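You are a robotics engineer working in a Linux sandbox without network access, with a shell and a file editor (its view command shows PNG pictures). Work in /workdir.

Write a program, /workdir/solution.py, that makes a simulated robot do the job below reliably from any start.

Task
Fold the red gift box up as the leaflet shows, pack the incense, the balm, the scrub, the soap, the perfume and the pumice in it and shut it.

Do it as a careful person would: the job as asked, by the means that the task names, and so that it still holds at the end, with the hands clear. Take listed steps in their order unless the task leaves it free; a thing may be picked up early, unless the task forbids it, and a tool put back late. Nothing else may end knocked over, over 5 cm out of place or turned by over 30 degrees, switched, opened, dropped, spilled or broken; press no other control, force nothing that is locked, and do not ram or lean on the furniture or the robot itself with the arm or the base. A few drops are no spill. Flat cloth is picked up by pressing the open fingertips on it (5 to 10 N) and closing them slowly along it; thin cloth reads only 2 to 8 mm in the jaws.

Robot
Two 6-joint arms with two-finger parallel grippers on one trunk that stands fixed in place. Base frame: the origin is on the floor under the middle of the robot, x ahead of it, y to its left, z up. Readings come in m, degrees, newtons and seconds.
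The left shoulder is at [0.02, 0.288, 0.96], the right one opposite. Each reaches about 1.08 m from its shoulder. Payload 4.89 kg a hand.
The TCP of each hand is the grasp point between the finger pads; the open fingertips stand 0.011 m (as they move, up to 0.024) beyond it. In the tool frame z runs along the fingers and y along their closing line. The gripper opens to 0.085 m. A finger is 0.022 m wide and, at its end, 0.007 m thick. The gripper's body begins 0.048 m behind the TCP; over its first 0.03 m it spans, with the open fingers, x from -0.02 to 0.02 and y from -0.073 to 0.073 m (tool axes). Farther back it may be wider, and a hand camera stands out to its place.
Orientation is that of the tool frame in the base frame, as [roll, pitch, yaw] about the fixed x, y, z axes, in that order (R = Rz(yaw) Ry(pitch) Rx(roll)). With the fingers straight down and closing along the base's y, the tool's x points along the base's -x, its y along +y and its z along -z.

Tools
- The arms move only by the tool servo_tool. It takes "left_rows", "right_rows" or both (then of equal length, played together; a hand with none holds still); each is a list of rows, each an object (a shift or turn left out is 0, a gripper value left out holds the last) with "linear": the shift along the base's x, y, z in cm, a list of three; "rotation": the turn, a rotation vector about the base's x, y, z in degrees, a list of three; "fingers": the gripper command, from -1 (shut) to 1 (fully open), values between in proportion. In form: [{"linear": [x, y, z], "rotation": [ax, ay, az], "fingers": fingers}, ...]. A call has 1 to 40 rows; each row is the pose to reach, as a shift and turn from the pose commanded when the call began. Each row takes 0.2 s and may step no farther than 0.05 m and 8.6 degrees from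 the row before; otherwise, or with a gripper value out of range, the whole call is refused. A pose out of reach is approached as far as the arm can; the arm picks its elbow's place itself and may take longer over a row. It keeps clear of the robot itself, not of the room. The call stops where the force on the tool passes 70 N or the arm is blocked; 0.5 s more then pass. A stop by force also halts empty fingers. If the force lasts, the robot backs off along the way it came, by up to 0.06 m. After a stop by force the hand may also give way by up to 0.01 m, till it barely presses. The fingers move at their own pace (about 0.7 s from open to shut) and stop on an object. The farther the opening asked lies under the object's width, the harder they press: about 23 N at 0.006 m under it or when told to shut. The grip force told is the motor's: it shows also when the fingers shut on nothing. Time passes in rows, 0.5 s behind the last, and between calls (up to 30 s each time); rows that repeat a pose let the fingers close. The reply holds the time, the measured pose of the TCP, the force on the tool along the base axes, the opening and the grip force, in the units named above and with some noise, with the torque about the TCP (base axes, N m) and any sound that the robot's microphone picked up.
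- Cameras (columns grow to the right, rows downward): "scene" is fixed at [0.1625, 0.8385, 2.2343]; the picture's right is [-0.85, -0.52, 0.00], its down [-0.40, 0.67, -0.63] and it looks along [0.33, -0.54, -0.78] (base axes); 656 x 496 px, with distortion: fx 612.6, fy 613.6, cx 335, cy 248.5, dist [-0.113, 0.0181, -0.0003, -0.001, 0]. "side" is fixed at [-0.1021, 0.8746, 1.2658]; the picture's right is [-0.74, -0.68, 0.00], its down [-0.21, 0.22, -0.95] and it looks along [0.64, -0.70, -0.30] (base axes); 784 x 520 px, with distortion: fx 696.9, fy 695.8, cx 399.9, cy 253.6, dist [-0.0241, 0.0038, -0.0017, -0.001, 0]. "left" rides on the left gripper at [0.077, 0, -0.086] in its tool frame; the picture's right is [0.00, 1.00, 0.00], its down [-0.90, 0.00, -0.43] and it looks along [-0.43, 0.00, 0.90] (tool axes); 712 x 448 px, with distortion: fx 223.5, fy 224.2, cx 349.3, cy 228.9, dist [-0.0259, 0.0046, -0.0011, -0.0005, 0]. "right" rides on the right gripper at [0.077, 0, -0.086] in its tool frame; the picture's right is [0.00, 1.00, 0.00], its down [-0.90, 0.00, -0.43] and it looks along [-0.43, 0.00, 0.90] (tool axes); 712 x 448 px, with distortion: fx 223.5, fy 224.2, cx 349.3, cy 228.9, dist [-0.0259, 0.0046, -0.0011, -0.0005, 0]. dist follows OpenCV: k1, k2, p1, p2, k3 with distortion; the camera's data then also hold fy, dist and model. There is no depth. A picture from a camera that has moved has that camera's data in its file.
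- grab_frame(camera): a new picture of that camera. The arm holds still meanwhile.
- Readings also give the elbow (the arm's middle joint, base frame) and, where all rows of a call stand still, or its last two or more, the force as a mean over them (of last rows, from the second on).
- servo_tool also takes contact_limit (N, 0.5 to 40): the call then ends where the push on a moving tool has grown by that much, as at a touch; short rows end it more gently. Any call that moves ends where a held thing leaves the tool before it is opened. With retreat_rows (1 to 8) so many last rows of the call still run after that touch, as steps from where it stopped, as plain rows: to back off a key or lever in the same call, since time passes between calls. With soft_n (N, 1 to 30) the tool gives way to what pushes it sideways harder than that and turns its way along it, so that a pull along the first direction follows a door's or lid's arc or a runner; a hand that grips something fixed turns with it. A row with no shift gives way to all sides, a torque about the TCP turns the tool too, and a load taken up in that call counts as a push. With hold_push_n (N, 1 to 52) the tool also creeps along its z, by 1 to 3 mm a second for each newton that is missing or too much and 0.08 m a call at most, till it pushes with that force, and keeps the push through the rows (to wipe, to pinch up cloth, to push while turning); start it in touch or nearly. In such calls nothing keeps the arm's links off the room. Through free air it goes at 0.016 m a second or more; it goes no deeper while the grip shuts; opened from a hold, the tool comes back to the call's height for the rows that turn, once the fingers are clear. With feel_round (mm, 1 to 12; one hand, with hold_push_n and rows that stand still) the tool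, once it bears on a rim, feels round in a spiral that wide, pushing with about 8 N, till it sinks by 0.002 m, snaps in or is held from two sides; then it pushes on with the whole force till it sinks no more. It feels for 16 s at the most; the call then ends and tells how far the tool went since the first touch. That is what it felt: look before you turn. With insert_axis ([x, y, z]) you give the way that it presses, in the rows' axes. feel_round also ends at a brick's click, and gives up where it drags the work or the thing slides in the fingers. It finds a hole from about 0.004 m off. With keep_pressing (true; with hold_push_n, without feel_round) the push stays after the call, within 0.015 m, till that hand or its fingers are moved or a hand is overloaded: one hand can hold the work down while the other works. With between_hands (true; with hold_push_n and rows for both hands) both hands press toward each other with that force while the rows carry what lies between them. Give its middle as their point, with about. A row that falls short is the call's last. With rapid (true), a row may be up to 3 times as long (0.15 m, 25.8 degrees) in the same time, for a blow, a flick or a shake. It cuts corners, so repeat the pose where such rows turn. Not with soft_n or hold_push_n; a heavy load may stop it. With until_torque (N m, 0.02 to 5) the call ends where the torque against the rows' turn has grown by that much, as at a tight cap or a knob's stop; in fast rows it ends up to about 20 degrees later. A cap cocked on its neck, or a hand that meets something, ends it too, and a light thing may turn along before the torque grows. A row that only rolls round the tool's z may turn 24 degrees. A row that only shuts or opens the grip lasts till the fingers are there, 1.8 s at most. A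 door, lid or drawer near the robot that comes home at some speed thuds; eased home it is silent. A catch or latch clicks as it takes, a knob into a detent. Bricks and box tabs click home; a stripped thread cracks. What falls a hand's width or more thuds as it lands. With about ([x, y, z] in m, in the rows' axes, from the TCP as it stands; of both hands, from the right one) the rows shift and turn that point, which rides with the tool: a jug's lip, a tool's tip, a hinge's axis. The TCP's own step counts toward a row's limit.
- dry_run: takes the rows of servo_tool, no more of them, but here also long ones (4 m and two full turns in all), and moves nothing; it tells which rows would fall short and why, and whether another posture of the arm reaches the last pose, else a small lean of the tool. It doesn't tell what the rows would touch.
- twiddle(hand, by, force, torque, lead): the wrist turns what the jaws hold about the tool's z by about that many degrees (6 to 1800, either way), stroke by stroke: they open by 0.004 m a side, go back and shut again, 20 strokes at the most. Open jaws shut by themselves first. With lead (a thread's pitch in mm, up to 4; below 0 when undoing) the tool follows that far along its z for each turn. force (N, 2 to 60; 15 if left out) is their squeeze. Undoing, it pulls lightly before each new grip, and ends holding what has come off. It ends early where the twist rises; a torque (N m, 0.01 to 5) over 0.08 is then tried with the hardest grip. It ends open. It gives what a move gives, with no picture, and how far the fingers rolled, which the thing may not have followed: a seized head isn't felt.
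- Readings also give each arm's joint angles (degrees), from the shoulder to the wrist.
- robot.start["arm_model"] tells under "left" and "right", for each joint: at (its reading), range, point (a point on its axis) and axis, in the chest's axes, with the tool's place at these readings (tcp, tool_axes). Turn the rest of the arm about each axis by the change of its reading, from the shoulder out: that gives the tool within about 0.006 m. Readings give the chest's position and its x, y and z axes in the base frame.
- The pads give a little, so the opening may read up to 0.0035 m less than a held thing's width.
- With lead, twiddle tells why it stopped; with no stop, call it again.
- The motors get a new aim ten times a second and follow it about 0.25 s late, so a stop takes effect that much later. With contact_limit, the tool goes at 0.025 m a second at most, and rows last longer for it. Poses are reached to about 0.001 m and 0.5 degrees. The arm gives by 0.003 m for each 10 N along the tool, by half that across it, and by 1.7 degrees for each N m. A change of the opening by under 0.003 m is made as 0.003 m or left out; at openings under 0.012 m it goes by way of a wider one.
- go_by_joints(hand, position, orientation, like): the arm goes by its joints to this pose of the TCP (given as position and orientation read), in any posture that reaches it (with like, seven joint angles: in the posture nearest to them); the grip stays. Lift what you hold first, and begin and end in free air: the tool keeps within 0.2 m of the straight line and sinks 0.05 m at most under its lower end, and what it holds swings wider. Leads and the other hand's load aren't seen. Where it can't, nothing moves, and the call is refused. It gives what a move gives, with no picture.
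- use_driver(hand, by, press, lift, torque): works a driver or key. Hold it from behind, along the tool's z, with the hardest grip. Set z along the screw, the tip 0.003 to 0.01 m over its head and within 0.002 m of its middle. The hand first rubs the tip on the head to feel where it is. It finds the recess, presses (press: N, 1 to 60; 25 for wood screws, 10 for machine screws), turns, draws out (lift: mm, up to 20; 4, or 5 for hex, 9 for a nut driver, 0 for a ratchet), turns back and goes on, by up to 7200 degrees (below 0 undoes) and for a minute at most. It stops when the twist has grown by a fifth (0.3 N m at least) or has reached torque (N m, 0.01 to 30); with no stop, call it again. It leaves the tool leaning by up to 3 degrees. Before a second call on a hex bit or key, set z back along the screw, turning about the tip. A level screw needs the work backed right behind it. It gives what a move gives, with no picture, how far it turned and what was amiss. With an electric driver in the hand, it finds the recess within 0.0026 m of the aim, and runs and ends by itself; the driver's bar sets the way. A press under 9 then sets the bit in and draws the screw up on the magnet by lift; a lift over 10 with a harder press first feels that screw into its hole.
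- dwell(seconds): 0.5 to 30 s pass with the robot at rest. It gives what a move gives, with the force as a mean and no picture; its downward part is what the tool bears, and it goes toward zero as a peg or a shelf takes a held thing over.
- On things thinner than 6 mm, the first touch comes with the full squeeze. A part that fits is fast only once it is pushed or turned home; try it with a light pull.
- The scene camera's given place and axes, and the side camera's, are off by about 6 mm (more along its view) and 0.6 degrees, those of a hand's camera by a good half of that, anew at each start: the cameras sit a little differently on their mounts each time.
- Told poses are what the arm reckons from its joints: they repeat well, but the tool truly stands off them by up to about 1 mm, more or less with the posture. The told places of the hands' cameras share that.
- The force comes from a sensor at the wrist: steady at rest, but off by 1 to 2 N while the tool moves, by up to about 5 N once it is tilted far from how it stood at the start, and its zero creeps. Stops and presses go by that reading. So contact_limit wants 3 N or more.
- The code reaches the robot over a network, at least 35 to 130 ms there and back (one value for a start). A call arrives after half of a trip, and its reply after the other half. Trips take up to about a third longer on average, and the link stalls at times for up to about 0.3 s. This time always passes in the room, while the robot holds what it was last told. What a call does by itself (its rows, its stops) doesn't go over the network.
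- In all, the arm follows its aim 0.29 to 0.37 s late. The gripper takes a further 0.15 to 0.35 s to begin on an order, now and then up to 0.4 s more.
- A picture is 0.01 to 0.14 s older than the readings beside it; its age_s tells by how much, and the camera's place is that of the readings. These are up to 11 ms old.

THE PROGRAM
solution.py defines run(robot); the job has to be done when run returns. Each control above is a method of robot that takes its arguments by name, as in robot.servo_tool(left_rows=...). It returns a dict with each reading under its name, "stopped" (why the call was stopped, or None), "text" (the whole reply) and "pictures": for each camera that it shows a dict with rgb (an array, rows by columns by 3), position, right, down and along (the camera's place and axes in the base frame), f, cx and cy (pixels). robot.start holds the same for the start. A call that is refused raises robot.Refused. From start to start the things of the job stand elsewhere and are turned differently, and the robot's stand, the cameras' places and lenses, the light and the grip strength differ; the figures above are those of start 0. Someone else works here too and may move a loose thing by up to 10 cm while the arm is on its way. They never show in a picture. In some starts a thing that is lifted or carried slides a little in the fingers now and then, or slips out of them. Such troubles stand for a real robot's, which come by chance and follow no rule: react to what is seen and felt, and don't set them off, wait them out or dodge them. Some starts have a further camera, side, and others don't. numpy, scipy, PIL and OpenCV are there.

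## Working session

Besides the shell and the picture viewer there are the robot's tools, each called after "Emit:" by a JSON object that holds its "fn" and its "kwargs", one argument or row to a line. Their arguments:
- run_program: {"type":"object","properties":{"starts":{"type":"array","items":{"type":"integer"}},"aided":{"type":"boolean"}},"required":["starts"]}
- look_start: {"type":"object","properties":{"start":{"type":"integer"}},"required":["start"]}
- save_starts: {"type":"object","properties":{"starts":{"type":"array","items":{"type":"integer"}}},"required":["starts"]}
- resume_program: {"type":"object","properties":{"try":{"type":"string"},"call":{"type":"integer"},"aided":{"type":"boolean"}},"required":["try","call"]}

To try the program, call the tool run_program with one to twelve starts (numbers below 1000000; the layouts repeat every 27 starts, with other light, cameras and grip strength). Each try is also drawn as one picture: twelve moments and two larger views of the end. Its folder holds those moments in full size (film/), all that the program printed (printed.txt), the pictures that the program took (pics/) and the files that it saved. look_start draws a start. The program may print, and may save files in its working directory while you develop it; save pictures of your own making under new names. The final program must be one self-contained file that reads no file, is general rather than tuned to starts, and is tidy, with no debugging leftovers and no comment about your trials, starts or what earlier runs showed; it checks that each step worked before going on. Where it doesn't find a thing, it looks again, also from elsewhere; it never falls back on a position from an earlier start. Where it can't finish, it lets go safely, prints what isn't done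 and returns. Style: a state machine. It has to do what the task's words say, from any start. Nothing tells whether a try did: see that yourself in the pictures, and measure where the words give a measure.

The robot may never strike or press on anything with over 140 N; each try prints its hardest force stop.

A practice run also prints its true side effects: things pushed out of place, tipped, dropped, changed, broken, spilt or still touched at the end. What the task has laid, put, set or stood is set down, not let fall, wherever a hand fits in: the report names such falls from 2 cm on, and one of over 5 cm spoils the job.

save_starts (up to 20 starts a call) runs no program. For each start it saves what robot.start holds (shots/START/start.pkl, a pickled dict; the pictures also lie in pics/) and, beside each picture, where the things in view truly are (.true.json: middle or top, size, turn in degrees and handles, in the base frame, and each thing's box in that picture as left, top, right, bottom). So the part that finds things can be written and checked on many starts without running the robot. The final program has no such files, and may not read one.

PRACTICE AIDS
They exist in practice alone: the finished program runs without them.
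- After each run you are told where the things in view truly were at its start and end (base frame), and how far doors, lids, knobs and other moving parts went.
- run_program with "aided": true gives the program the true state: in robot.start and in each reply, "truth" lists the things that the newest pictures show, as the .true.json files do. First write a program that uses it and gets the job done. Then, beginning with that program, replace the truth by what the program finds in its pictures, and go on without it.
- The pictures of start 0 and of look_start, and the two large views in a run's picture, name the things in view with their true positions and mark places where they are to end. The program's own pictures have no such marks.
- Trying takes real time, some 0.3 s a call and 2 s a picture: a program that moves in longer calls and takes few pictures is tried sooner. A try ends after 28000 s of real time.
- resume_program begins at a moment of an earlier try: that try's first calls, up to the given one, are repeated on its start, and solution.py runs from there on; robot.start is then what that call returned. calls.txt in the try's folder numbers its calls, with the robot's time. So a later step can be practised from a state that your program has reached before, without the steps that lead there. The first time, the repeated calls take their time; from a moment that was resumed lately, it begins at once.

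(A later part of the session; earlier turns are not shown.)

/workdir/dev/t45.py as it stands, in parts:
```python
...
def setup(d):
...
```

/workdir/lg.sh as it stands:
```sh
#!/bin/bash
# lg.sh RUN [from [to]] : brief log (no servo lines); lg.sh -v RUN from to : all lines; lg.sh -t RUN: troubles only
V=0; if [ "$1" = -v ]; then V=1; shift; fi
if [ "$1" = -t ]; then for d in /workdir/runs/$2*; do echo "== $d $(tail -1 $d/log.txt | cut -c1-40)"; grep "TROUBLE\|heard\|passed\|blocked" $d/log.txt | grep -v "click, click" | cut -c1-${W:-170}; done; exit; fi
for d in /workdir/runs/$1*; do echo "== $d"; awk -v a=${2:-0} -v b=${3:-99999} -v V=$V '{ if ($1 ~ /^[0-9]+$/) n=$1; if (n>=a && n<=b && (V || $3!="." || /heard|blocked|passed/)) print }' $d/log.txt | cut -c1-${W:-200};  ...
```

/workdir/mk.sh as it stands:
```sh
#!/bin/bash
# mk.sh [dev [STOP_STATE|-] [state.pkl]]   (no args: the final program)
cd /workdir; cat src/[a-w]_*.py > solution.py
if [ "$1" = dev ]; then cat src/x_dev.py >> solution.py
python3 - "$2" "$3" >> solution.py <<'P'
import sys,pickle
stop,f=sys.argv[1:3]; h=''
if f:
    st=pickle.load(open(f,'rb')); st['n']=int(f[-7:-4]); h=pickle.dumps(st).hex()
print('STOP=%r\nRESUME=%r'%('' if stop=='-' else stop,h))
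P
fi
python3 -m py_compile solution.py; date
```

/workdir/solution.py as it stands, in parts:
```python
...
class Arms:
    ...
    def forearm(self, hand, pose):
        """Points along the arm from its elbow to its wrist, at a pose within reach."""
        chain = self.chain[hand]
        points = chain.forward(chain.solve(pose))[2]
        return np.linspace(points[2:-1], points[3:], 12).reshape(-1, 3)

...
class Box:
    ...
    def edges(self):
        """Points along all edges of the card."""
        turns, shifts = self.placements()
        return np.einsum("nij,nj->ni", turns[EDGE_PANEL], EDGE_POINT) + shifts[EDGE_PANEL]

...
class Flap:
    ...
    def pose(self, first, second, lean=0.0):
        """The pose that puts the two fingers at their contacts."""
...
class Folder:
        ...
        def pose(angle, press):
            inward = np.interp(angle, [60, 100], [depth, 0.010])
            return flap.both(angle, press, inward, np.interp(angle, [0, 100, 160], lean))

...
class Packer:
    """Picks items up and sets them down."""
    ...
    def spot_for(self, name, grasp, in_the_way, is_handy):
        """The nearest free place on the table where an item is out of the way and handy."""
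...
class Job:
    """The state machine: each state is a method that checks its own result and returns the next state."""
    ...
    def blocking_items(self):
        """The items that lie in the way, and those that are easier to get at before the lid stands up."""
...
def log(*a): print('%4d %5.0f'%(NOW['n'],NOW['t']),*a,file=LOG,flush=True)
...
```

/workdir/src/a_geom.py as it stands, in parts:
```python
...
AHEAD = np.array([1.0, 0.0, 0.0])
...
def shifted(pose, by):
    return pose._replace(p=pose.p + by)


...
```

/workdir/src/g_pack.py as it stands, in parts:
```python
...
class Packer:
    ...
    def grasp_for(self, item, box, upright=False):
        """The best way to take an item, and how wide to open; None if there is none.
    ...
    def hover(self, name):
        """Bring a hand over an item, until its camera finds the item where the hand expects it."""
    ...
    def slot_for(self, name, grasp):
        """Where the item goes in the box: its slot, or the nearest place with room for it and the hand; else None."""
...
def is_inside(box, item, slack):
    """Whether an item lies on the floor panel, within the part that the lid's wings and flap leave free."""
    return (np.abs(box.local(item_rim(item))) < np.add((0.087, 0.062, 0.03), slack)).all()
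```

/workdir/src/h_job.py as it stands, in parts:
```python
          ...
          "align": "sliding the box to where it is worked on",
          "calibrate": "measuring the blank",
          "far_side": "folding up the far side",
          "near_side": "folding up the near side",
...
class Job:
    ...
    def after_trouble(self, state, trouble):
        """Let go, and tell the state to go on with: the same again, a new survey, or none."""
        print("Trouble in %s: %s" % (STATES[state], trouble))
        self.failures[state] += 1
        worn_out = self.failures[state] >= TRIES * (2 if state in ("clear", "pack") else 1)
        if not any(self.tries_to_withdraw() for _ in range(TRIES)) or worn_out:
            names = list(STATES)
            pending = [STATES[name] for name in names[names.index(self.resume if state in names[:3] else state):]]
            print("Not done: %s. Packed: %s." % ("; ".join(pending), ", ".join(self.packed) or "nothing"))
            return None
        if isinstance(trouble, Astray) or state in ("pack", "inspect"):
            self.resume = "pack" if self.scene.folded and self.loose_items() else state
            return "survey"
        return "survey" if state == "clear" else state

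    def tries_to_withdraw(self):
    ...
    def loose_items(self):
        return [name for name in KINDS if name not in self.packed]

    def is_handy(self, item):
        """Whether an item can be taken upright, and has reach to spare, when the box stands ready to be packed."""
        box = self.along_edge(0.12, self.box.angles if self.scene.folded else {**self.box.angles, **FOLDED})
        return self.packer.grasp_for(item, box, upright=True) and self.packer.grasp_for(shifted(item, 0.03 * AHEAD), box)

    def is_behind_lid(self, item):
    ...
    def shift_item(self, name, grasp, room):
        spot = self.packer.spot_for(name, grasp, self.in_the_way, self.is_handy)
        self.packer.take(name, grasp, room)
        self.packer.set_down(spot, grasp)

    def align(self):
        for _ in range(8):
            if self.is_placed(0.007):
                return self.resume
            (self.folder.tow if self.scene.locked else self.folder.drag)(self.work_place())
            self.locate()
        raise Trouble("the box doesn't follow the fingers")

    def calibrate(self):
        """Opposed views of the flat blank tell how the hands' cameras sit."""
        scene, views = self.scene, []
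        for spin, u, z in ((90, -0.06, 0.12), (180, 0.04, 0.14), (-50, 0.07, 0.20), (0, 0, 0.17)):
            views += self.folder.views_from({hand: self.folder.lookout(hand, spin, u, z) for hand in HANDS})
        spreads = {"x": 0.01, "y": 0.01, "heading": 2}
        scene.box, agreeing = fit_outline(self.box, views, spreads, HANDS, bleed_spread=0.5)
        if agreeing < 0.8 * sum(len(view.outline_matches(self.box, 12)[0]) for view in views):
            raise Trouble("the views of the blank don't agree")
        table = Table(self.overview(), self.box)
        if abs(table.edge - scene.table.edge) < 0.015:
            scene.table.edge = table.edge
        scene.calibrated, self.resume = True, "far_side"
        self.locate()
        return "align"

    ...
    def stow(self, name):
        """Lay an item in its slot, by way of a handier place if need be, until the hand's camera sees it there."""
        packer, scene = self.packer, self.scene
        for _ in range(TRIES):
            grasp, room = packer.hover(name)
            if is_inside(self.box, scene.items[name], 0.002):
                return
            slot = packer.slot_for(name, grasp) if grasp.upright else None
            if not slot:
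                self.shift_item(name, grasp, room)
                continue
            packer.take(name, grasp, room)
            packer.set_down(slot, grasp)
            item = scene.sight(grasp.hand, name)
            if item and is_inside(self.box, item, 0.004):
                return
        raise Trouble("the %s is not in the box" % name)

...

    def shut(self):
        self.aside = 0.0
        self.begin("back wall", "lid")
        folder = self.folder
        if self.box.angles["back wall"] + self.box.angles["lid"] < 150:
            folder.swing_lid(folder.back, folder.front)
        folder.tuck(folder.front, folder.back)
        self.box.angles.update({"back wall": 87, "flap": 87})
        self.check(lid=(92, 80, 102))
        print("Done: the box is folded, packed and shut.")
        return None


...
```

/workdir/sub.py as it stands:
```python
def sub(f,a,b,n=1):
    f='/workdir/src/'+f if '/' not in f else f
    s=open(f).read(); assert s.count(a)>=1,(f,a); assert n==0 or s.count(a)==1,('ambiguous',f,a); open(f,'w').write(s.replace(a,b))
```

```bash
cd /workdir && python - <<'E'
from sub import sub
sub('src/h_job.py',"""    def shut(self):
        self.aside = 0.0
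""","""    def shut(self):
""")
sub('src/h_job.py',"""        return self.packer.grasp_for(item, box, upright=True) and self.packer.grasp_for(shifted(item, 0.03 * AHEAD), box)
""","""        farther = shifted(item, 0.03 * AHEAD)
        return self.packer.grasp_for(item, box, upright=True) and self.packer.grasp_for(farther, box)
""")
sub('src/h_job.py',"""          "calibrate": "measuring the blank",
""","""          "fetch": "fetching a thing from behind the lid",
          "calibrate": "measuring the blank",
""")
sub('src/h_job.py',"names[:3]","names[:4]")
sub('src/h_job.py',"""        return "survey" if state == "clear" else state
""","""        return "survey" if state in ("clear", "fetch") else state
""")
sub('src/h_job.py',"""                return self.resume
            (self""","""                return "fetch" if self.aside else self.resume
            (self""")
sub('src/h_job.py',"""    def calibrate(self):""","""    def fetch(self):
        \"\"\"With the box drawn aside, the next item is taken to a handy place.\"\"\"
        name = self.loose_items()[0]
        self.shift_item(name, *self.packer.hover(name))
        return "survey"

    def calibrate(self):""")
sub('src/h_job.py',"""            if is_inside(self.box, scene.items[name], 0.002):
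                return
            slot = packer.slot_for(name, grasp) if grasp.upright else None
            if not slot:
""","""            item, slot = scene.items[name], packer.slot_for(name, grasp) if grasp.upright else None
            if is_inside(self.box, item, 0.002) and (not slot or np.linalg.norm(slot.p - item.p) < 0.008):
                return
            if not slot:
""")
E
sed -n 385,392p runs/063_start249/calls.txt; W=150 ./lg.sh -v 063_start249 385 389; tail -1 runs/063_start249/calls.txt; tail -2 runs/063_start249/log.txt | cut -c1-60
```

```text
385 920.0 s servo_tool
386 922.6 s servo_tool
387 922.6 s grab_frame
388 928.9 s servo_tool
389 930.9 s servo_tool
390 930.9 s grab_frame
391 931.0 s grab_frame
392 937.0 s servo_tool
== /workdir/runs/063_start249
 385   920   . grip<set_down l F[-0. -0. -0.] w51.3  
 386   923   . set_down<stow l F[-0. -0. -1.] w51.3  
 386   923 set scrub {'name': 'scrub', 'centre': [0.698, 0.016, 0.754], 'size': [0.045, 0.045, 0.022], 'yaw': 143.0, 'tilt': 0, 'foot_top_z': [0.743, 
 387   923 sight scrub [0.696 0.016 0.743] 0 s0.83 err [-2.  0.] 0 uv [0.057 0.022 0.003] 0.6s
 387   923 STATE -> pack 
 388   929   . overview<locate l F[-1.  1. -1.] w0.0 r F[-0.  1.  0.] w0.0  
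 389   931   . overview<locate l F[-1.  1. -1.] w0.0 r F[-0.  0.  0.] w0.0  
948 2036.6 s servo_tool
 948  2037   . touch<withdraw r F[-1.  0. -0.] w40.1  
 948  2037 TROUBLE pack the pumice is not in the box -> None
```

```bash
cd /workdir && cat dev/hook2.py; cat > dev/hook3.py <<'E'
_blocking=Job.blocking_items; _reach=Packer.reaches
def _b(self):
    r=_blocking(self); log('blocking',r,'aside',self.aside)
    return [n for n in r if n!='soap' or self.scene.folded]
Job.blocking_items=_b
def _r(self,hand,pose,box):
    return _reach(self,hand,pose,box) and cKDTree(box.edges()).query(self.arms.forearm(hand,pose))[0].min()>(0.11 if pose.p[0]>0.95 else 0)
Packer.reaches=_r
E
./mk.sh dev - runs/063_start249/state_387.pkl && cat dev/hook3.py >> solution.py; cat src/[a-w]_*.py | awk 'length>120'
```

```text
_sd=Packer.set_down; ONCE=set()
def _set(self,item,grasp,**k):
    if item.name in DROPS and item.name not in ONCE and is_inside(self.scene.box,item,0.01):
        ONCE.add(item.name); arms=self.arms; pose=grasp_pose(item,grasp,NARROW); way=self.low_way(grasp.hand,pose._replace(w=0.0))
        rows=arms.rows_through(grasp.hand,way,step=0.004); d=np.array([np.linalg.norm((r.p-pose.p)[:2]) for r in rows])
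        i=int(np.argmin(np.abs(d-DROPS[item.name]))); dw=np.array([np.linalg.norm((r.p-pose.p)[:2]) for r in way])
        arms.arrive(grasp.hand,*[r for r,x in zip(way,dw) if x>d[i]],rows[i]); arms.carrying=False
        log('DROP',item.name,'uvz',self.scene.box.local(np.array(TRUE[item.name]['centre'])).round(3),'rows',len(way),'left',int((dw<=d[i]).sum()))
        arms.grip(grasp.hand,grasp.width+0.012); arms.move(grasp.hand,arms.aim[grasp.hand],rest=3); arms.grip(grasp.hand,0.0); arms.carrying=True
        T=TRUE[item.name]; log('FELL',self.scene.box.local(np.array(T['centre'])).round(3),'tilt',T.get('tilt'),T.get('foot_top_z'))
        raise Trouble('emulated slip')
    return _sd(self,item,grasp,**k)
Packer.set_down=_set
_at=Job.after_trouble
def _after(self,state,trouble):
    r=_at(self,state,trouble)
    if r is None and self.loose_items() and state!='shut':
        n=self.loose_items()[0]; log('GAVE UP',n,TRUE[n]); self.packed.append(n); self.resume='pack' if self.loose_items() else 'shut'
        self.scene.items[n]=Item(n,np.r_[TRUE[n]['centre'][:2],0.743],TRUE[n]['yaw'],1.0); return 'survey'
    return r
Job.after_trouble=_after
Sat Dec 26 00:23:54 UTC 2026
```

Emit:
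{"fn": "resume_program", "kwargs": {
  "try": "063_start249",
  "call": 387,
  "aided": true
}}

```text
start 249: the program ran to its end; ended at 1256 s after 134 calls; force stops 0; side effects: none; picture: runs/064_start249/film.png
truly, at the start (base frame, m): red gift box middle [0.77, 0.029, 0.741], turned -174.0 degrees; incense middle [0.711, 0.275, 0.751], turned -124.0 degrees; red gift box inside top [0.77, 0.027, 0.743], turned -174.0 degrees; balm middle [0.9, 0.316, 0.751], turned -28.0 degrees; scrub middle [0.995, 0.362, 0.751], turned -37.0 degrees; soap middle [0.997, -0.175, 0.75], turned -170.0 degrees; perfume middle [0.829, -0.348, 0.751], turned -114.0 degrees; pumice middle [0.94, -0.325, 0.749], turned 89.0 degrees; red gift box right lid wing middle [0.676, -0.192, 0.741], turned to 0.0 degrees (shut 90.0, open 0.0); red gift box lid flap middle [0.8, -0.273, 0.741], turned to 0.0 degrees (shut 90.0, open 0.0); red gift box lid middle [0.79, -0.177, 0.741], turned to 0.0 degrees (shut 90.0, open 0.0); red gift box right back ear middle [0.655, -0.089, 0.741], turned to 0.0 degrees (shut 90.0, open 0.0); red gift box back wall middle [0.78, -0.077, 0.741], turned to -0.0 degrees (shut 90.0, open 0.0); red gift box right side middle [0.644, 0.016, 0.741], turned to 0.0 degrees (shut 90.0, open 0.0); red gift box left lid wing middle [0.906, -0.169, 0.741], turned to 0.0 degrees (shut 90.0, open 0.0); red gift box left back ear middle [0.906, -0.064, 0.741], turned to 0.0 degrees (shut 90.0, open 0.0)
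truly, at the end (base frame, m): red gift box middle [0.75, 0.037, 0.741], turned -180.0 degrees; incense middle [0.803, 0.013, 0.754], turned 56.0 degrees; red gift box inside top [0.75, 0.036, 0.743], turned -180.0 degrees; balm middle [0.75, 0.006, 0.754], turned 153.0 degrees; scrub middle [0.695, 0.013, 0.754], turned 143.0 degrees; soap middle [0.8, 0.072, 0.753], turned -90.0 degrees; perfume middle [0.75, 0.068, 0.754], turned -90.0 degrees; pumice middle [0.7, 0.07, 0.752], turned 90.0 degrees; red gift box wall top middle [0.75, 0.116, 0.791], turned to 87.3 degrees (shut 90.0, open 0.0); red gift box front wall middle [0.75, 0.119, 0.766], turned to 89.4 degrees (shut 90.0, open 0.0); red gift box lid flap middle [0.75, 0.108, 0.77], turned to 86.9 degrees (shut 90.0, open 0.0); red gift box inner wall middle [0.75, 0.112, 0.767], turned to 91.8 degrees (shut 90.0, open 0.0); red gift box right front ear middle [0.677, 0.116, 0.766], turned to 89.6 degrees (shut 90.0, open 0.0); red gift box left front ear middle [0.821, 0.116, 0.765], turned to 89.6 degrees (shut 90.0, open 0.0)
truly, parts that move: red gift box right lid wing turns from 90 (shut) to 0 (open) degrees: 0 at the start, 0 to 172 on the way, 91.4 at the end; red gift box lid flap turns from 90 (shut) to 0 (open) degrees: 0 at the start, 0 to 105.7 on the way, 86.9 at the end; red gift box lid turns from 90 (shut) to 0 (open) degrees: 0 at the start, -0.9 to 92.7 on the way, 92.7 at the end; red gift box right back ear turns from 90 (shut) to 0 (open) degrees: 0 at the start, -30.9 to 166.7 on the way, 89.4 at the end; red gift box back wall turns from 90 (shut) to 0 (open) degrees: -0 at the start, -0.1 to 90.5 on the way, 87.4 at the end; red gift box right side turns from 90 (shut) to 0 (open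) degrees: 0 at the start, 0 to 148.1 on the way, 89.5 at the end; red gift box left lid wing turns from 90 (shut) to 0 (open) degrees: 0 at the start, 0 to 172 on the way, 91.1 at the end; red gift box left back ear turns from 90 (shut) to 0 (open) degrees: 0 at the start, -27.2 to 169.1 on the way, 89.5 at the end
Trouble in packing the six things: the soap can't be reached
Done: the box is folded, packed and shut.
```

```bash
cd /workdir && ./mk.sh dev - runs/063_start249/state_351.pkl && echo "DROPS={'incense':0.055,'balm':0.05,'scrub':0.03,'soap':0.045,'perfume':0.04}" >> solution.py && sed '/^_at=Job/,$d' dev/hook2.py >> solution.py; python -m py_compile solution.py
```

```text
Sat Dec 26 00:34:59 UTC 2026
```

Emit:
{"fn": "resume_program", "kwargs": {
  "try": "063_start249",
  "call": 351,
  "aided": true
}}

```text
start 249: the program ran to its end; ended at 1544 s after 309 calls; force stops 0; side effects: gift perfume was dropped, not set down; scrub was let fall 4 cm into its place; perfume was let fall 5 cm into its place; picture: runs/065_start249/film.png
truly, at the start (base frame, m): red gift box middle [0.77, 0.029, 0.741], turned -174.0 degrees; incense middle [0.711, 0.275, 0.751], turned -124.0 degrees; red gift box inside top [0.77, 0.027, 0.743], turned -174.0 degrees; balm middle [0.9, 0.316, 0.751], turned -28.0 degrees; scrub middle [0.995, 0.362, 0.751], turned -37.0 degrees; soap middle [0.997, -0.175, 0.75], turned -170.0 degrees; perfume middle [0.829, -0.348, 0.751], turned -114.0 degrees; pumice middle [0.94, -0.325, 0.749], turned 89.0 degrees; red gift box right lid wing middle [0.676, -0.192, 0.741], turned to 0.0 degrees (shut 90.0, open 0.0); red gift box lid flap middle [0.8, -0.273, 0.741], turned to 0.0 degrees (shut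 90.0, open 0.0); red gift box lid middle [0.79, -0.177, 0.741], turned to 0.0 degrees (shut 90.0, open 0.0); red gift box right back ear middle [0.655, -0.089, 0.741], turned to 0.0 degrees (shut 90.0, open 0.0); red gift box back wall middle [0.78, -0.077, 0.741], turned to -0.0 degrees (shut 90.0, open 0.0); red gift box right side middle [0.644, 0.016, 0.741], turned to 0.0 degrees (shut 90.0, open 0.0); red gift box left lid wing middle [0.906, -0.169, 0.741], turned to 0.0 degrees (shut 90.0, open 0.0); red gift box left back ear middle [0.906, -0.064, 0.741], turned to 0.0 degrees (shut 90.0, open 0.0)
truly, at the end (base frame, m): red gift box middle [0.758, 0.039, 0.741], turned 178.0 degrees; incense middle [0.809, 0.012, 0.754], turned 54.0 degrees; red gift box inside top [0.758, 0.037, 0.743], turned 178.0 degrees; balm middle [0.757, 0.007, 0.754], turned 43.0 degrees; scrub middle [0.704, 0.017, 0.754], turned 3.0 degrees; soap middle [0.804, 0.064, 0.761], turned -90.0 degrees; perfume middle [0.766, 0.05, 0.766], turned -99.0 degrees; pumice middle [0.711, 0.073, 0.752], turned 88.0 degrees; red gift box wall top middle [0.76, 0.117, 0.79], turned to 90.9 degrees (shut 90.0, open 0.0); red gift box right front ear middle [0.688, 0.119, 0.766], turned to 89.6 degrees (shut 90.0, open 0.0); red gift box front wall middle [0.76, 0.121, 0.766], turned to 89.4 degrees (shut 90.0, open 0.0); red gift box lid flap middle [0.76, 0.109, 0.77], turned to 86.9 degrees (shut 90.0, open 0.0); red gift box inner wall middle [0.76, 0.113, 0.766], turned to 88.3 degrees (shut 90.0, open 0.0); red gift box left front ear middle [0.832, 0.115, 0.766], turned to 89.6 degrees (shut 90.0, open 0.0)
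truly, parts that move: red gift box right lid wing turns from 90 (shut) to 0 (open) degrees: 0 at the start, 0 to 172 on the way, 90.2 at the end; red gift box lid flap turns from 90 (shut) to 0 (open) degrees: 0 at the start, 0 to 104.8 on the way, 86.9 at the end; red gift box lid turns from 90 (shut) to 0 (open) degrees: 0 at the start, -1 to 92.7 on the way, 92.7 at the end; red gift box right back ear turns from 90 (shut) to 0 (open) degrees: 0 at the start, -30.9 to 166.7 on the way, 89.4 at the end; red gift box back wall turns from 90 (shut) to 0 (open) degrees: -0 at the start, -0.1 to 90.5 on the way, 87.4 at the end; red gift box right side turns from 90 (shut) to 0 (open) degrees: 0 at the start, 0 to 148.1 on the way, 89.5 at the end; red gift box left lid wing turns from 90 (shut) to 0 (open) degrees: 0 at the start, 0 to 172 on the way, 92.1 at the end; red gift box left back ear turns from 90 (shut) to 0 (open) degrees: 0 at the start, -27.2 to 169.1 on the way, 89.5 at the end
Trouble in packing the six things: emulated slip
Trouble in packing the six things: emulated slip
Trouble in packing the six things: emulated slip
Trouble in packing the six things: emulated slip
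Trouble in packing the six things: a finger came down on something at the perfume
Trouble in packing the six things: a finger came down on something at the perfume
Trouble in packing the six things: a finger came down on something at the perfume
Done: the box is folded, packed and shut.
```

```bash
cd /workdir && W=150 ./lg.sh 065_start249 | grep "DROP\|FELL\|TROUBLE\|slot\|set \|sight" | sed "s/'size'.*'yaw'/yaw/; s/'name': '[a-z]*', //" | cut -c1-135 | head -70
```

```text
 357   856 sight balm [0.9   0.316 0.74 ] 0 s0.90 err [0. 0.] 0 uv [-0.146 -0.279  0.   ] 0.6s
 357   856 slot (array([0.   , 0.03 , 0.003]), -180) 0.1s
 363   872 DROP balm uvz [-0.022 -0.016  0.082] rows 27 left 5
 366   877 FELL [-0.022 -0.015  0.014] tilt 0 [0.743, 0.765]
 368   884 TROUBLE pack emulated slip -> survey
 383   920 sight balm [0.776 0.052 0.743] 0 s0.65 err [1. 0.] 0 uv [-0.022 -0.015  0.003] 0.6s
 383   920 slot (array([-0.   ,  0.03 ,  0.003]), -135) 0.1s
 393   945 set balm {'centre': [0.754, 0.007, 0.754], yaw: 45.0, 'tilt': 0, 'foot_top_z': [0.743, 0.7
 394   945 sight balm [0.752 0.008 0.743] 0 s0.82 err [-2.  1.] 0 uv [0.002 0.03  0.003] 0.6s
 400   959 sight scrub [0.996 0.362 0.74 ] 0 s0.84 err [1. 0.] 0 uv [-0.242 -0.325  0.   ] 0.6s
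 400   959 slot (array([0.055, 0.022, 0.003]), -180) 0.1s
 407   976 DROP scrub uvz [ 0.035 -0.     0.08 ] rows 27 left 3
 410   980 FELL [ 0.034 -0.     0.014] tilt 0 [0.743, 0.765]
 412   987 TROUBLE pack emulated slip -> survey
 428  1024 sight scrub [0.721 0.037 0.743] 0 s0.77 err [ 2. -1.] 0 uv [0.033 0.    0.003] 0.6s
 428  1024 slot (array([0.055, 0.022, 0.003]), -150) 0.1s
 438  1049 set scrub {'centre': [0.7, 0.015, 0.754], yaw: 4.0, 'tilt': 0, 'foot_top_z': [0.743, 0.76
 439  1049 sight scrub [0.699 0.015 0.743] 0 s0.85 err [-1.  0.] 0 uv [0.055 0.022 0.003] 0.6s
 446  1067 sight soap [ 0.997 -0.175  0.74 ] 9 s0.80 err [-0. -0.] -1 uv [-0.244  0.212  0.   ] 0.6s
 456  1090 set soap {'centre': [0.992, -0.182, 0.75], yaw: 147.0, 'tilt': 0, 'foot_top_z': [0.74, 0.76
 458  1092 sight soap [ 0.991 -0.183  0.74 ] 147 s0.76 err [-1. -1.] 0 uv [-0.239  0.22   0.   ] 0.6s
 460  1095 sight soap [ 0.992 -0.183  0.74 ] 147 s0.76 err [-0. -1.] 0 uv [-0.239  0.22   0.   ] 0.6s
 460  1095 slot (array([-0.049, -0.034,  0.003]), 90) 0.1s
 467  1113 DROP soap uvz [-0.077  0.003  0.077] rows 35 left 6
 470  1118 FELL [-0.088 -0.021  0.021] tilt 90 [0.743, 0.779]
 472  1125 TROUBLE pack emulated slip -> survey
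 487  1158 sight soap [0.846 0.059 0.743] 90 s0.56 err [5. 0.] 0 uv [-0.092 -0.022  0.003] 1.0s
 489  1161 sight soap [0.845 0.06  0.743] 88 s0.55 err [4. 1.] -2 uv [-0.092 -0.023  0.003] 1.0s
 499  1184 set soap {'centre': [0.932, 0.057, 0.758], yaw: -151.0, 'tilt': 90, 'foot_top_z': [0.74, 0.
 501  1188 sight soap [0.931 0.056 0.74 ] 4 s0.35 err [-1. -1.] -24 uv [-0.177 -0.019  0.   ] 1.5s
 503  1195 sight soap [0.94  0.057 0.74 ] 3 s0.35 err [ 8. -0.] -26 uv [-0.186 -0.02   0.   ] 1.5s
 505  1199 sight soap [0.938 0.056 0.74 ] 3 s0.37 err [ 6. -1.] -26 uv [-0.184 -0.019  0.   ] 1.6s
 505  1199 slot (array([-0.049, -0.034,  0.003]), -270) 0.1s
 515  1223 set soap {'centre': [0.803, 0.065, 0.761], yaw: -90.0, 'tilt': 90, 'foot_top_z': [0.743, 0.
 516  1223 sight soap [0.809 0.079 0.743] 90 s0.40 err [ 6. 14.] 0 uv [-0.055 -0.042  0.003] 1.6s
 519  1231 sight soap [0.808 0.059 0.743] 88 s0.31 err [ 5. -6.] -2 uv [-0.054 -0.021  0.003] 1.6s
 522  1240 sight soap [0.797 0.076 0.743] 88 s0.37 err [-6. 11.] -2 uv [-0.043 -0.038  0.003] 1.6s
 524  1244 sight soap [0.797 0.074 0.743] 88 s0.39 err [-6.  9.] -2 uv [-0.043 -0.037  0.003] 1.5s
 524  1244 slot (array([-0.049, -0.034,  0.003]), -270) 0.1s
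 529  1255 sight perfume [ 0.838 -0.389  0.74 ] 66 s0.69 err [-1. -0.] 0 uv [-0.093  0.425  0.   ] 0.7s
 529  1255 slot (array([ 0.003, -0.031,  0.003]), -272) 0.1s
 535  1269 DROP perfume uvz [-0.005  0.007  0.08 ] rows 15 left 3
 538  1274 FELL [-0.007 -0.01   0.026] tilt 28 [0.743, 0.79]
 540  1280 TROUBLE pack emulated slip -> survey
 555  1307 sight perfume [0.764 0.051 0.743] 81 s0.63 err [-1.  2.] -1 uv [-0.006 -0.013  0.003] 1.1s
 558  1316 sight perfume [0.765 0.05  0.743] 82 s0.60 err [-0.  1.] 0 uv [-0.007 -0.011  0.003] 1.1s
 558  1316 slot (array([ 0.003, -0.031,  0.003]), -92) 0.1s
 561  1327 TROUBLE pack a finger came down on something at the perfume -> survey
 576  1354 sight perfume [0.765 0.051 0.743] 81 s0.64 err [-0.  1.] -1 uv [-0.007 -0.013  0.003] 1.1s
 576  1354 slot (array([ 0.003, -0.031,  0.003]), -272) 0.1s
 579  1365 TROUBLE pack a finger came down on something at the perfume -> survey
 594  1392 sight perfume [0.765 0.051 0.743] 81 s0.63 err [-0.  1.] -1 uv [-0.007 -0.013  0.003] 1.1s
 594  1392 slot (array([ 0.003, -0.031,  0.003]), -272) 0.1s
 597  1403 TROUBLE pack a finger came down on something at the perfume -> survey
 615  1433 sight pumice [ 0.939 -0.325  0.74 ] 90 s0.81 err [-1.  0.] 1 uv [-0.192  0.357  0.   ] 0.7s
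 615  1433 slot (array([ 0.049, -0.034,  0.003]), -272) 0.1s
 625  1458 set pumice {'centre': [0.711, 0.074, 0.752], yaw: 88.0, 'tilt': 0, 'foot_top_z': [0.743, 
 626  1458 sight pumice [0.71  0.074 0.743] 87 s0.80 err [-1. -0.] -1 uv [ 0.049 -0.034  0.003] 0.7s
```

```bash
cd /workdir && ./mk.sh && cp -r src bak/src15 && cp solution.py bak/solution_066.py
cd dev && cat > t46.py <<'E'
from t45 import *
def probe(d):
    n,job=setup(d); sc=job.scene; out=[]; t=time.time()
    for rnd in range(3):
        block=job.blocking_items()
        if not block: break
        for name in block:
            try:
                g=job.packer.grasp_for(sc.items[name],sc.box); s=job.packer.spot_for(name,g[0],job.in_the_way,job.is_handy)
                out.append('%s:%.0f'%(name[:3],100*np.linalg.norm(s.p-sc.items[name].p))); sc.items[name]=s
            except Exception as e: out.append('FAIL %s %r'%(name,e)); break
        out.append('|')
    return n,out,time.time()-t
for n,o,t in Pool(4).map(probe,D): print(n,*o,'%.0fs'%t,end='; ')
E
export OMP_NUM_THREADS=1 OPENBLAS_NUM_THREADS=1; time python t46.py
```

```text
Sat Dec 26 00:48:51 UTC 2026
231 1s; 232 inc:12 per:9 pum:13 | 5s; 233 pum:4 | 4s; 234 inc:8 scr:12 | 4s; 235 3s; 236 scr:4 pum:4 | 26s; 237 soa:7 per:9 | 3s; 238 bal:14 | 3s; 239 pum:17 | 14s; 240 inc:4 scr:23 per:8 | 3s; 241 inc:12 soa:1 | 7s; 242 pum:5 | 6s; 243 inc:17 per:11 pum:33 | 9s; 244 4s; 245 inc:5 per:3 | 3s; 246 3s; 247 soa:14 | 2s; 248 inc:11 bal:7 | 3s; 249 inc:6 soa:8 per:4 | 20s; 250 inc:9 bal:5 pum:9 | 3s; 251 inc:24 bal:4 | 4s; 252 2s; 253 bal:12 | 7s; 254 soa:1 per:13 | 7s; 255 inc:3 | 3s; 256 pum:5 | 10s; 257 scr:6 pum:9 | 7s; 
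real	0m46.152s
user	1m26.411s
sys	0m0.222s
```

Emit:
{"fn": "run_program", "kwargs": {
  "starts": [258,259,260,261,262,263,264,265,266,267,268,276]
}}

```text
start 258: the program ran to its end; ended at 1061 s after 464 calls; force stops 0; side effects: none; picture: runs/066_start258/film.png
truly, at the start (base frame, m): red gift box middle [0.804, -0.008, 0.741], turned 160.0 degrees; incense middle [0.652, 0.295, 0.751], turned -18.0 degrees; red gift box inside top [0.804, -0.009, 0.743], turned 160.0 degrees; balm middle [0.72, 0.403, 0.751], turned 130.0 degrees; scrub middle [0.858, 0.238, 0.751], turned -156.0 degrees; soap middle [0.764, -0.424, 0.75], turned 68.0 degrees; perfume middle [0.958, -0.438, 0.751], turned 104.0 degrees; pumice middle [0.958, -0.348, 0.749], turned -180.0 degrees; red gift box right front ear middle [0.724, 0.137, 0.741], turned to -0.0 degrees (shut 90.0, open 0.0); red gift box right side middle [0.686, 0.037, 0.741], turned to 0.0 degrees (shut 90.0, open 0.0); red gift box right back ear middle [0.649, -0.063, 0.741], turned to 0.0 degrees (shut 90.0, open 0.0); red gift box front wall middle [0.841, 0.092, 0.741], turned to -0.0 degrees (shut 90.0, open 0.0); red gift box wall top middle [0.851, 0.118, 0.741], turned to -0.0 degrees (shut 90.0, open 0.0); red gift box inner wall middle [0.861, 0.144, 0.741], turned to -0.0 degrees (shut 90.0, open 0.0); red gift box lid flap middle [0.698, -0.292, 0.741], turned to 0.0 degrees (shut 90.0, open 0.0); red gift box right lid wing middle [0.622, -0.164, 0.741], turned to 0.0 degrees (shut 90.0, open 0.0)
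truly, at the end (base frame, m): red gift box middle [0.701, 0.039, 0.741], turned 180.0 degrees; incense middle [0.754, 0.016, 0.754], turned 163.0 degrees; red gift box inside top [0.701, 0.038, 0.743], turned 180.0 degrees; balm middle [0.7, 0.009, 0.754], turned -49.0 degrees; scrub middle [0.646, 0.016, 0.754], turned 24.0 degrees; soap middle [0.749, 0.074, 0.753], turned 90.0 degrees; perfume middle [0.699, 0.071, 0.754], turned -90.0 degrees; pumice middle [0.651, 0.074, 0.752], turned -90.0 degrees; red gift box wall top middle [0.701, 0.118, 0.79], turned to 91.4 degrees (shut 90.0, open 0.0); red gift box front wall middle [0.701, 0.121, 0.766], turned to 89.4 degrees (shut 90.0, open 0.0); red gift box lid flap middle [0.701, 0.109, 0.77], turned to 86.9 degrees (shut 90.0, open 0.0); red gift box inner wall middle [0.701, 0.114, 0.766], turned to 87.7 degrees (shut 90.0, open 0.0); red gift box left front ear middle [0.773, 0.118, 0.766], turned to 89.6 degrees (shut 90.0, open 0.0); red gift box right front ear middle [0.628, 0.118, 0.766], turned to 89.6 degrees (shut 90.0, open 0.0)
truly, parts that move: red gift box right front ear turns from 90 (shut) to 0 (open) degrees: -0 at the start, -30.1 to 168.8 on the way, 89.6 at the end; red gift box right side turns from 90 (shut) to 0 (open) degrees: 0 at the start, 0 to 147.9 on the way, 89.5 at the end; red gift box right back ear turns from 90 (shut) to 0 (open) degrees: 0 at the start, -30.1 to 166.3 on the way, 89.4 at the end; red gift box front wall turns from 90 (shut) to 0 (open) degrees: -0 at the start, -0 to 90.6 on the way, 89.4 at the end; red gift box wall top turns from 90 (shut) to 0 (open) degrees: -0 at the start, -0 to 95 on the way, 91.4 at the end; red gift box inner wall turns from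 90 (shut) to 0 (open) degrees: -0 at the start, -0 to 111 on the way, 87.7 at the end; red gift box lid flap turns from 90 (shut) to 0 (open) degrees: 0 at the start, 0 to 106.3 on the way, 86.9 at the end; red gift box right lid wing turns from 90 (shut) to 0 (open) degrees: 0 at the start, 0 to 172 on the way, 90 at the end
Done: the box is folded, packed and shut.

start 259: the program ran to its end; ended at 1284 s after 557 calls; force stops 0; side effects: none; picture: runs/066_start259/film.png
truly, at the start (base frame, m): red gift box middle [0.806, -0.034, 0.741], turned -172.0 degrees; incense middle [0.7, 0.209, 0.751], turned 112.0 degrees; red gift box inside top [0.807, -0.036, 0.743], turned -172.0 degrees; balm middle [0.865, 0.267, 0.751], turned 146.0 degrees; scrub middle [0.914, 0.346, 0.751], turned -88.0 degrees; soap middle [0.721, -0.4, 0.75], turned -44.0 degrees; perfume middle [1.069, -0.38, 0.751], turned 165.0 degrees; pumice middle [0.657, -0.32, 0.749], turned -79.0 degrees; red gift box right back ear middle [0.696, -0.156, 0.741], turned to 0.0 degrees (shut 90.0, open 0.0); red gift box right lid wing middle [0.721, -0.258, 0.741], turned to 0.0 degrees (shut 90.0, open 0.0); red gift box right side middle [0.681, -0.052, 0.741], turned to 0.0 degrees (shut 90.0, open 0.0); red gift box right front ear middle [0.666, 0.055, 0.741], turned to -0.0 degrees (shut 90.0, open 0.0); red gift box inner wall middle [0.784, 0.126, 0.741], turned to -0.0 degrees (shut 90.0, open 0.0); red gift box back wall middle [0.821, -0.139, 0.741], turned to -0.0 degrees (shut 90.0, open 0.0); red gift box wall top middle [0.787, 0.099, 0.741], turned to -0.0 degrees (shut 90.0, open 0.0); red gift box lid middle [0.835, -0.239, 0.741], turned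 to 0.0 degrees (shut 90.0, open 0.0)
truly, at the end (base frame, m): red gift box middle [0.701, 0.04, 0.741], turned 180.0 degrees; incense middle [0.756, 0.016, 0.754], turned -67.0 degrees; red gift box inside top [0.701, 0.038, 0.743], turned 180.0 degrees; balm middle [0.702, 0.009, 0.754], turned -34.0 degrees; scrub middle [0.648, 0.017, 0.754], turned 39.0 degrees; soap middle [0.752, 0.074, 0.753], turned 90.0 degrees; perfume middle [0.702, 0.07, 0.754], turned -91.0 degrees; pumice middle [0.653, 0.075, 0.752], turned 89.0 degrees; red gift box wall top middle [0.701, 0.119, 0.79], turned to 91.0 degrees (shut 90.0, open 0.0); red gift box front wall middle [0.701, 0.122, 0.766], turned to 89.4 degrees (shut 90.0, open 0.0); red gift box lid flap middle [0.701, 0.11, 0.77], turned to 86.9 degrees (shut 90.0, open 0.0); red gift box inner wall middle [0.701, 0.115, 0.766], turned to 88.2 degrees (shut 90.0, open 0.0); red gift box left front ear middle [0.773, 0.118, 0.766], turned to 89.6 degrees (shut 90.0, open 0.0); red gift box right front ear middle [0.629, 0.119, 0.766], turned to 89.6 degrees (shut 90.0, open 0.0)
truly, parts that move: red gift box right back ear turns from 90 (shut) to 0 (open) degrees: 0 at the start, -34.7 to 166 on the way, 89.4 at the end; red gift box right lid wing turns from 90 (shut) to 0 (open) degrees: 0 at the start, 0 to 172 on the way, 90.3 at the end; red gift box right side turns from 90 (shut) to 0 (open) degrees: 0 at the start, 0 to 149.2 on the way, 89.5 at the end; red gift box right front ear turns from 90 (shut) to 0 (open) degrees: -0 at the start, -34.7 to 166.5 on the way, 89.6 at the end; red gift box inner wall turns from 90 (shut) to 0 (open) degrees: -0 at the start, -0 to 111 on the way, 88.2 at the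 end; red gift box back wall turns from 90 (shut) to 0 (open) degrees: -0 at the start, -0 to 90.5 on the way, 87.4 at the end; red gift box wall top turns from 90 (shut) to 0 (open) degrees: -0 at the start, -0 to 95 on the way, 91 at the end; red gift box lid turns from 90 (shut) to 0 (open) degrees: 0 at the start, -0.7 to 92.7 on the way, 92.7 at the end
Trouble in raising the back wall: the box lies away from its place
Trouble in packing the six things: stopped in row 16 (left hand): the held thing left the tool; the commanded pose is now the measured one
Trouble in packing the six things: the soap is not between the fingers
Done: the box is folded, packed and shut.

start 260: the program ran to its end; ended at 1041 s after 454 calls; force stops 0; side effects: none; picture: runs/066_start260/film.png
truly, at the start (base frame, m): red gift box middle [0.777, 0.057, 0.741], turned 171.0 degrees; incense middle [0.783, 0.298, 0.751], turned -138.0 degrees; red gift box inside top [0.777, 0.056, 0.743], turned 171.0 degrees; balm middle [0.981, 0.271, 0.751], turned 177.0 degrees; scrub middle [0.911, 0.31, 0.751], turned -18.0 degrees; soap middle [0.904, -0.351, 0.75], turned 22.0 degrees; perfume middle [0.716, -0.403, 0.751], turned -126.0 degrees; pumice middle [0.834, -0.347, 0.749], turned -81.0 degrees; red gift box right lid wing middle [0.631, -0.133, 0.741], turned to 0.0 degrees (shut 90.0, open 0.0); red gift box lid flap middle [0.731, -0.243, 0.741], turned to 0.0 degrees (shut 90.0, open 0.0); red gift box lid middle [0.746, -0.148, 0.741], turned to -0.0 degrees (shut 90.0, open 0.0); red gift box right back ear middle [0.636, -0.028, 0.741], turned to 0.0 degrees (shut 90.0, open 0.0); red gift box back wall middle [0.761, -0.048, 0.741],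 turned to -0.0 degrees (shut 90.0, open 0.0); red gift box left lid wing middle [0.86, -0.168, 0.741], turned to 0.0 degrees (shut 90.0, open 0.0); red gift box right side middle [0.652, 0.076, 0.741], turned to 0.0 degrees (shut 90.0, open 0.0); red gift box left back ear middle [0.886, -0.066, 0.741], turned to 0.0 degrees (shut 90.0, open 0.0)
truly, at the end (base frame, m): red gift box middle [0.754, 0.04, 0.741], turned 180.0 degrees; incense middle [0.807, 0.016, 0.754], turned 42.0 degrees; red gift box inside top [0.754, 0.038, 0.743], turned 180.0 degrees; balm middle [0.755, 0.009, 0.754], turned -4.0 degrees; scrub middle [0.7, 0.018, 0.754], turned 162.0 degrees; soap middle [0.804, 0.073, 0.753], turned 89.0 degrees; perfume middle [0.754, 0.072, 0.754], turned -90.0 degrees; pumice middle [0.704, 0.075, 0.752], turned 90.0 degrees; red gift box wall top middle [0.754, 0.119, 0.79], turned to 91.1 degrees (shut 90.0, open 0.0); red gift box front wall middle [0.754, 0.122, 0.766], turned to 89.4 degrees (shut 90.0, open 0.0); red gift box right front ear middle [0.682, 0.119, 0.766], turned to 89.6 degrees (shut 90.0, open 0.0); red gift box lid flap middle [0.754, 0.11, 0.77], turned to 86.9 degrees (shut 90.0, open 0.0); red gift box inner wall middle [0.754, 0.115, 0.766], turned to 88.1 degrees (shut 90.0, open 0.0); red gift box left front ear middle [0.826, 0.118, 0.765], turned to 89.6 degrees (shut 90.0, open 0.0)
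truly, parts that move: red gift box right lid wing turns from 90 (shut) to 0 (open) degrees: 0 at the start, 0 to 172 on the way, 91.1 at the end; red gift box lid flap turns from 90 (shut) to 0 (open) degrees: 0 at the start, 0 to 104.9 on the way, 86.9 at the end; red gift box lid turns from 90 (shut) to 0 (open) degrees: -0 at the start, -0.7 to 92.7 on the way, 92.7 at the end; red gift box right back ear turns from 90 (shut) to 0 (open) degrees: 0 at the start, -30.2 to 167.5 on the way, 89.4 at the end; red gift box back wall turns from 90 (shut) to 0 (open) degrees: -0 at the start, -0 to 90.5 on the way, 87.4 at the end; red gift box left lid wing turns from 90 (shut) to 0 (open) degrees: 0 at the start, 0 to 172 on the way, 93 at the end; red gift box right side turns from 90 (shut) to 0 (open) degrees: 0 at the start, 0 to 148 on the way, 89.5 at the end; red gift box left back ear turns from 90 (shut) to 0 (open) degrees: 0 at the start, -22.6 to 168.4 on the way, 89.5 at the end
Done: the box is folded, packed and shut.

start 261: the program ran to its end; ended at 1153 s after 488 calls; force stops 0; side effects: none; picture: runs/066_start261/film.png
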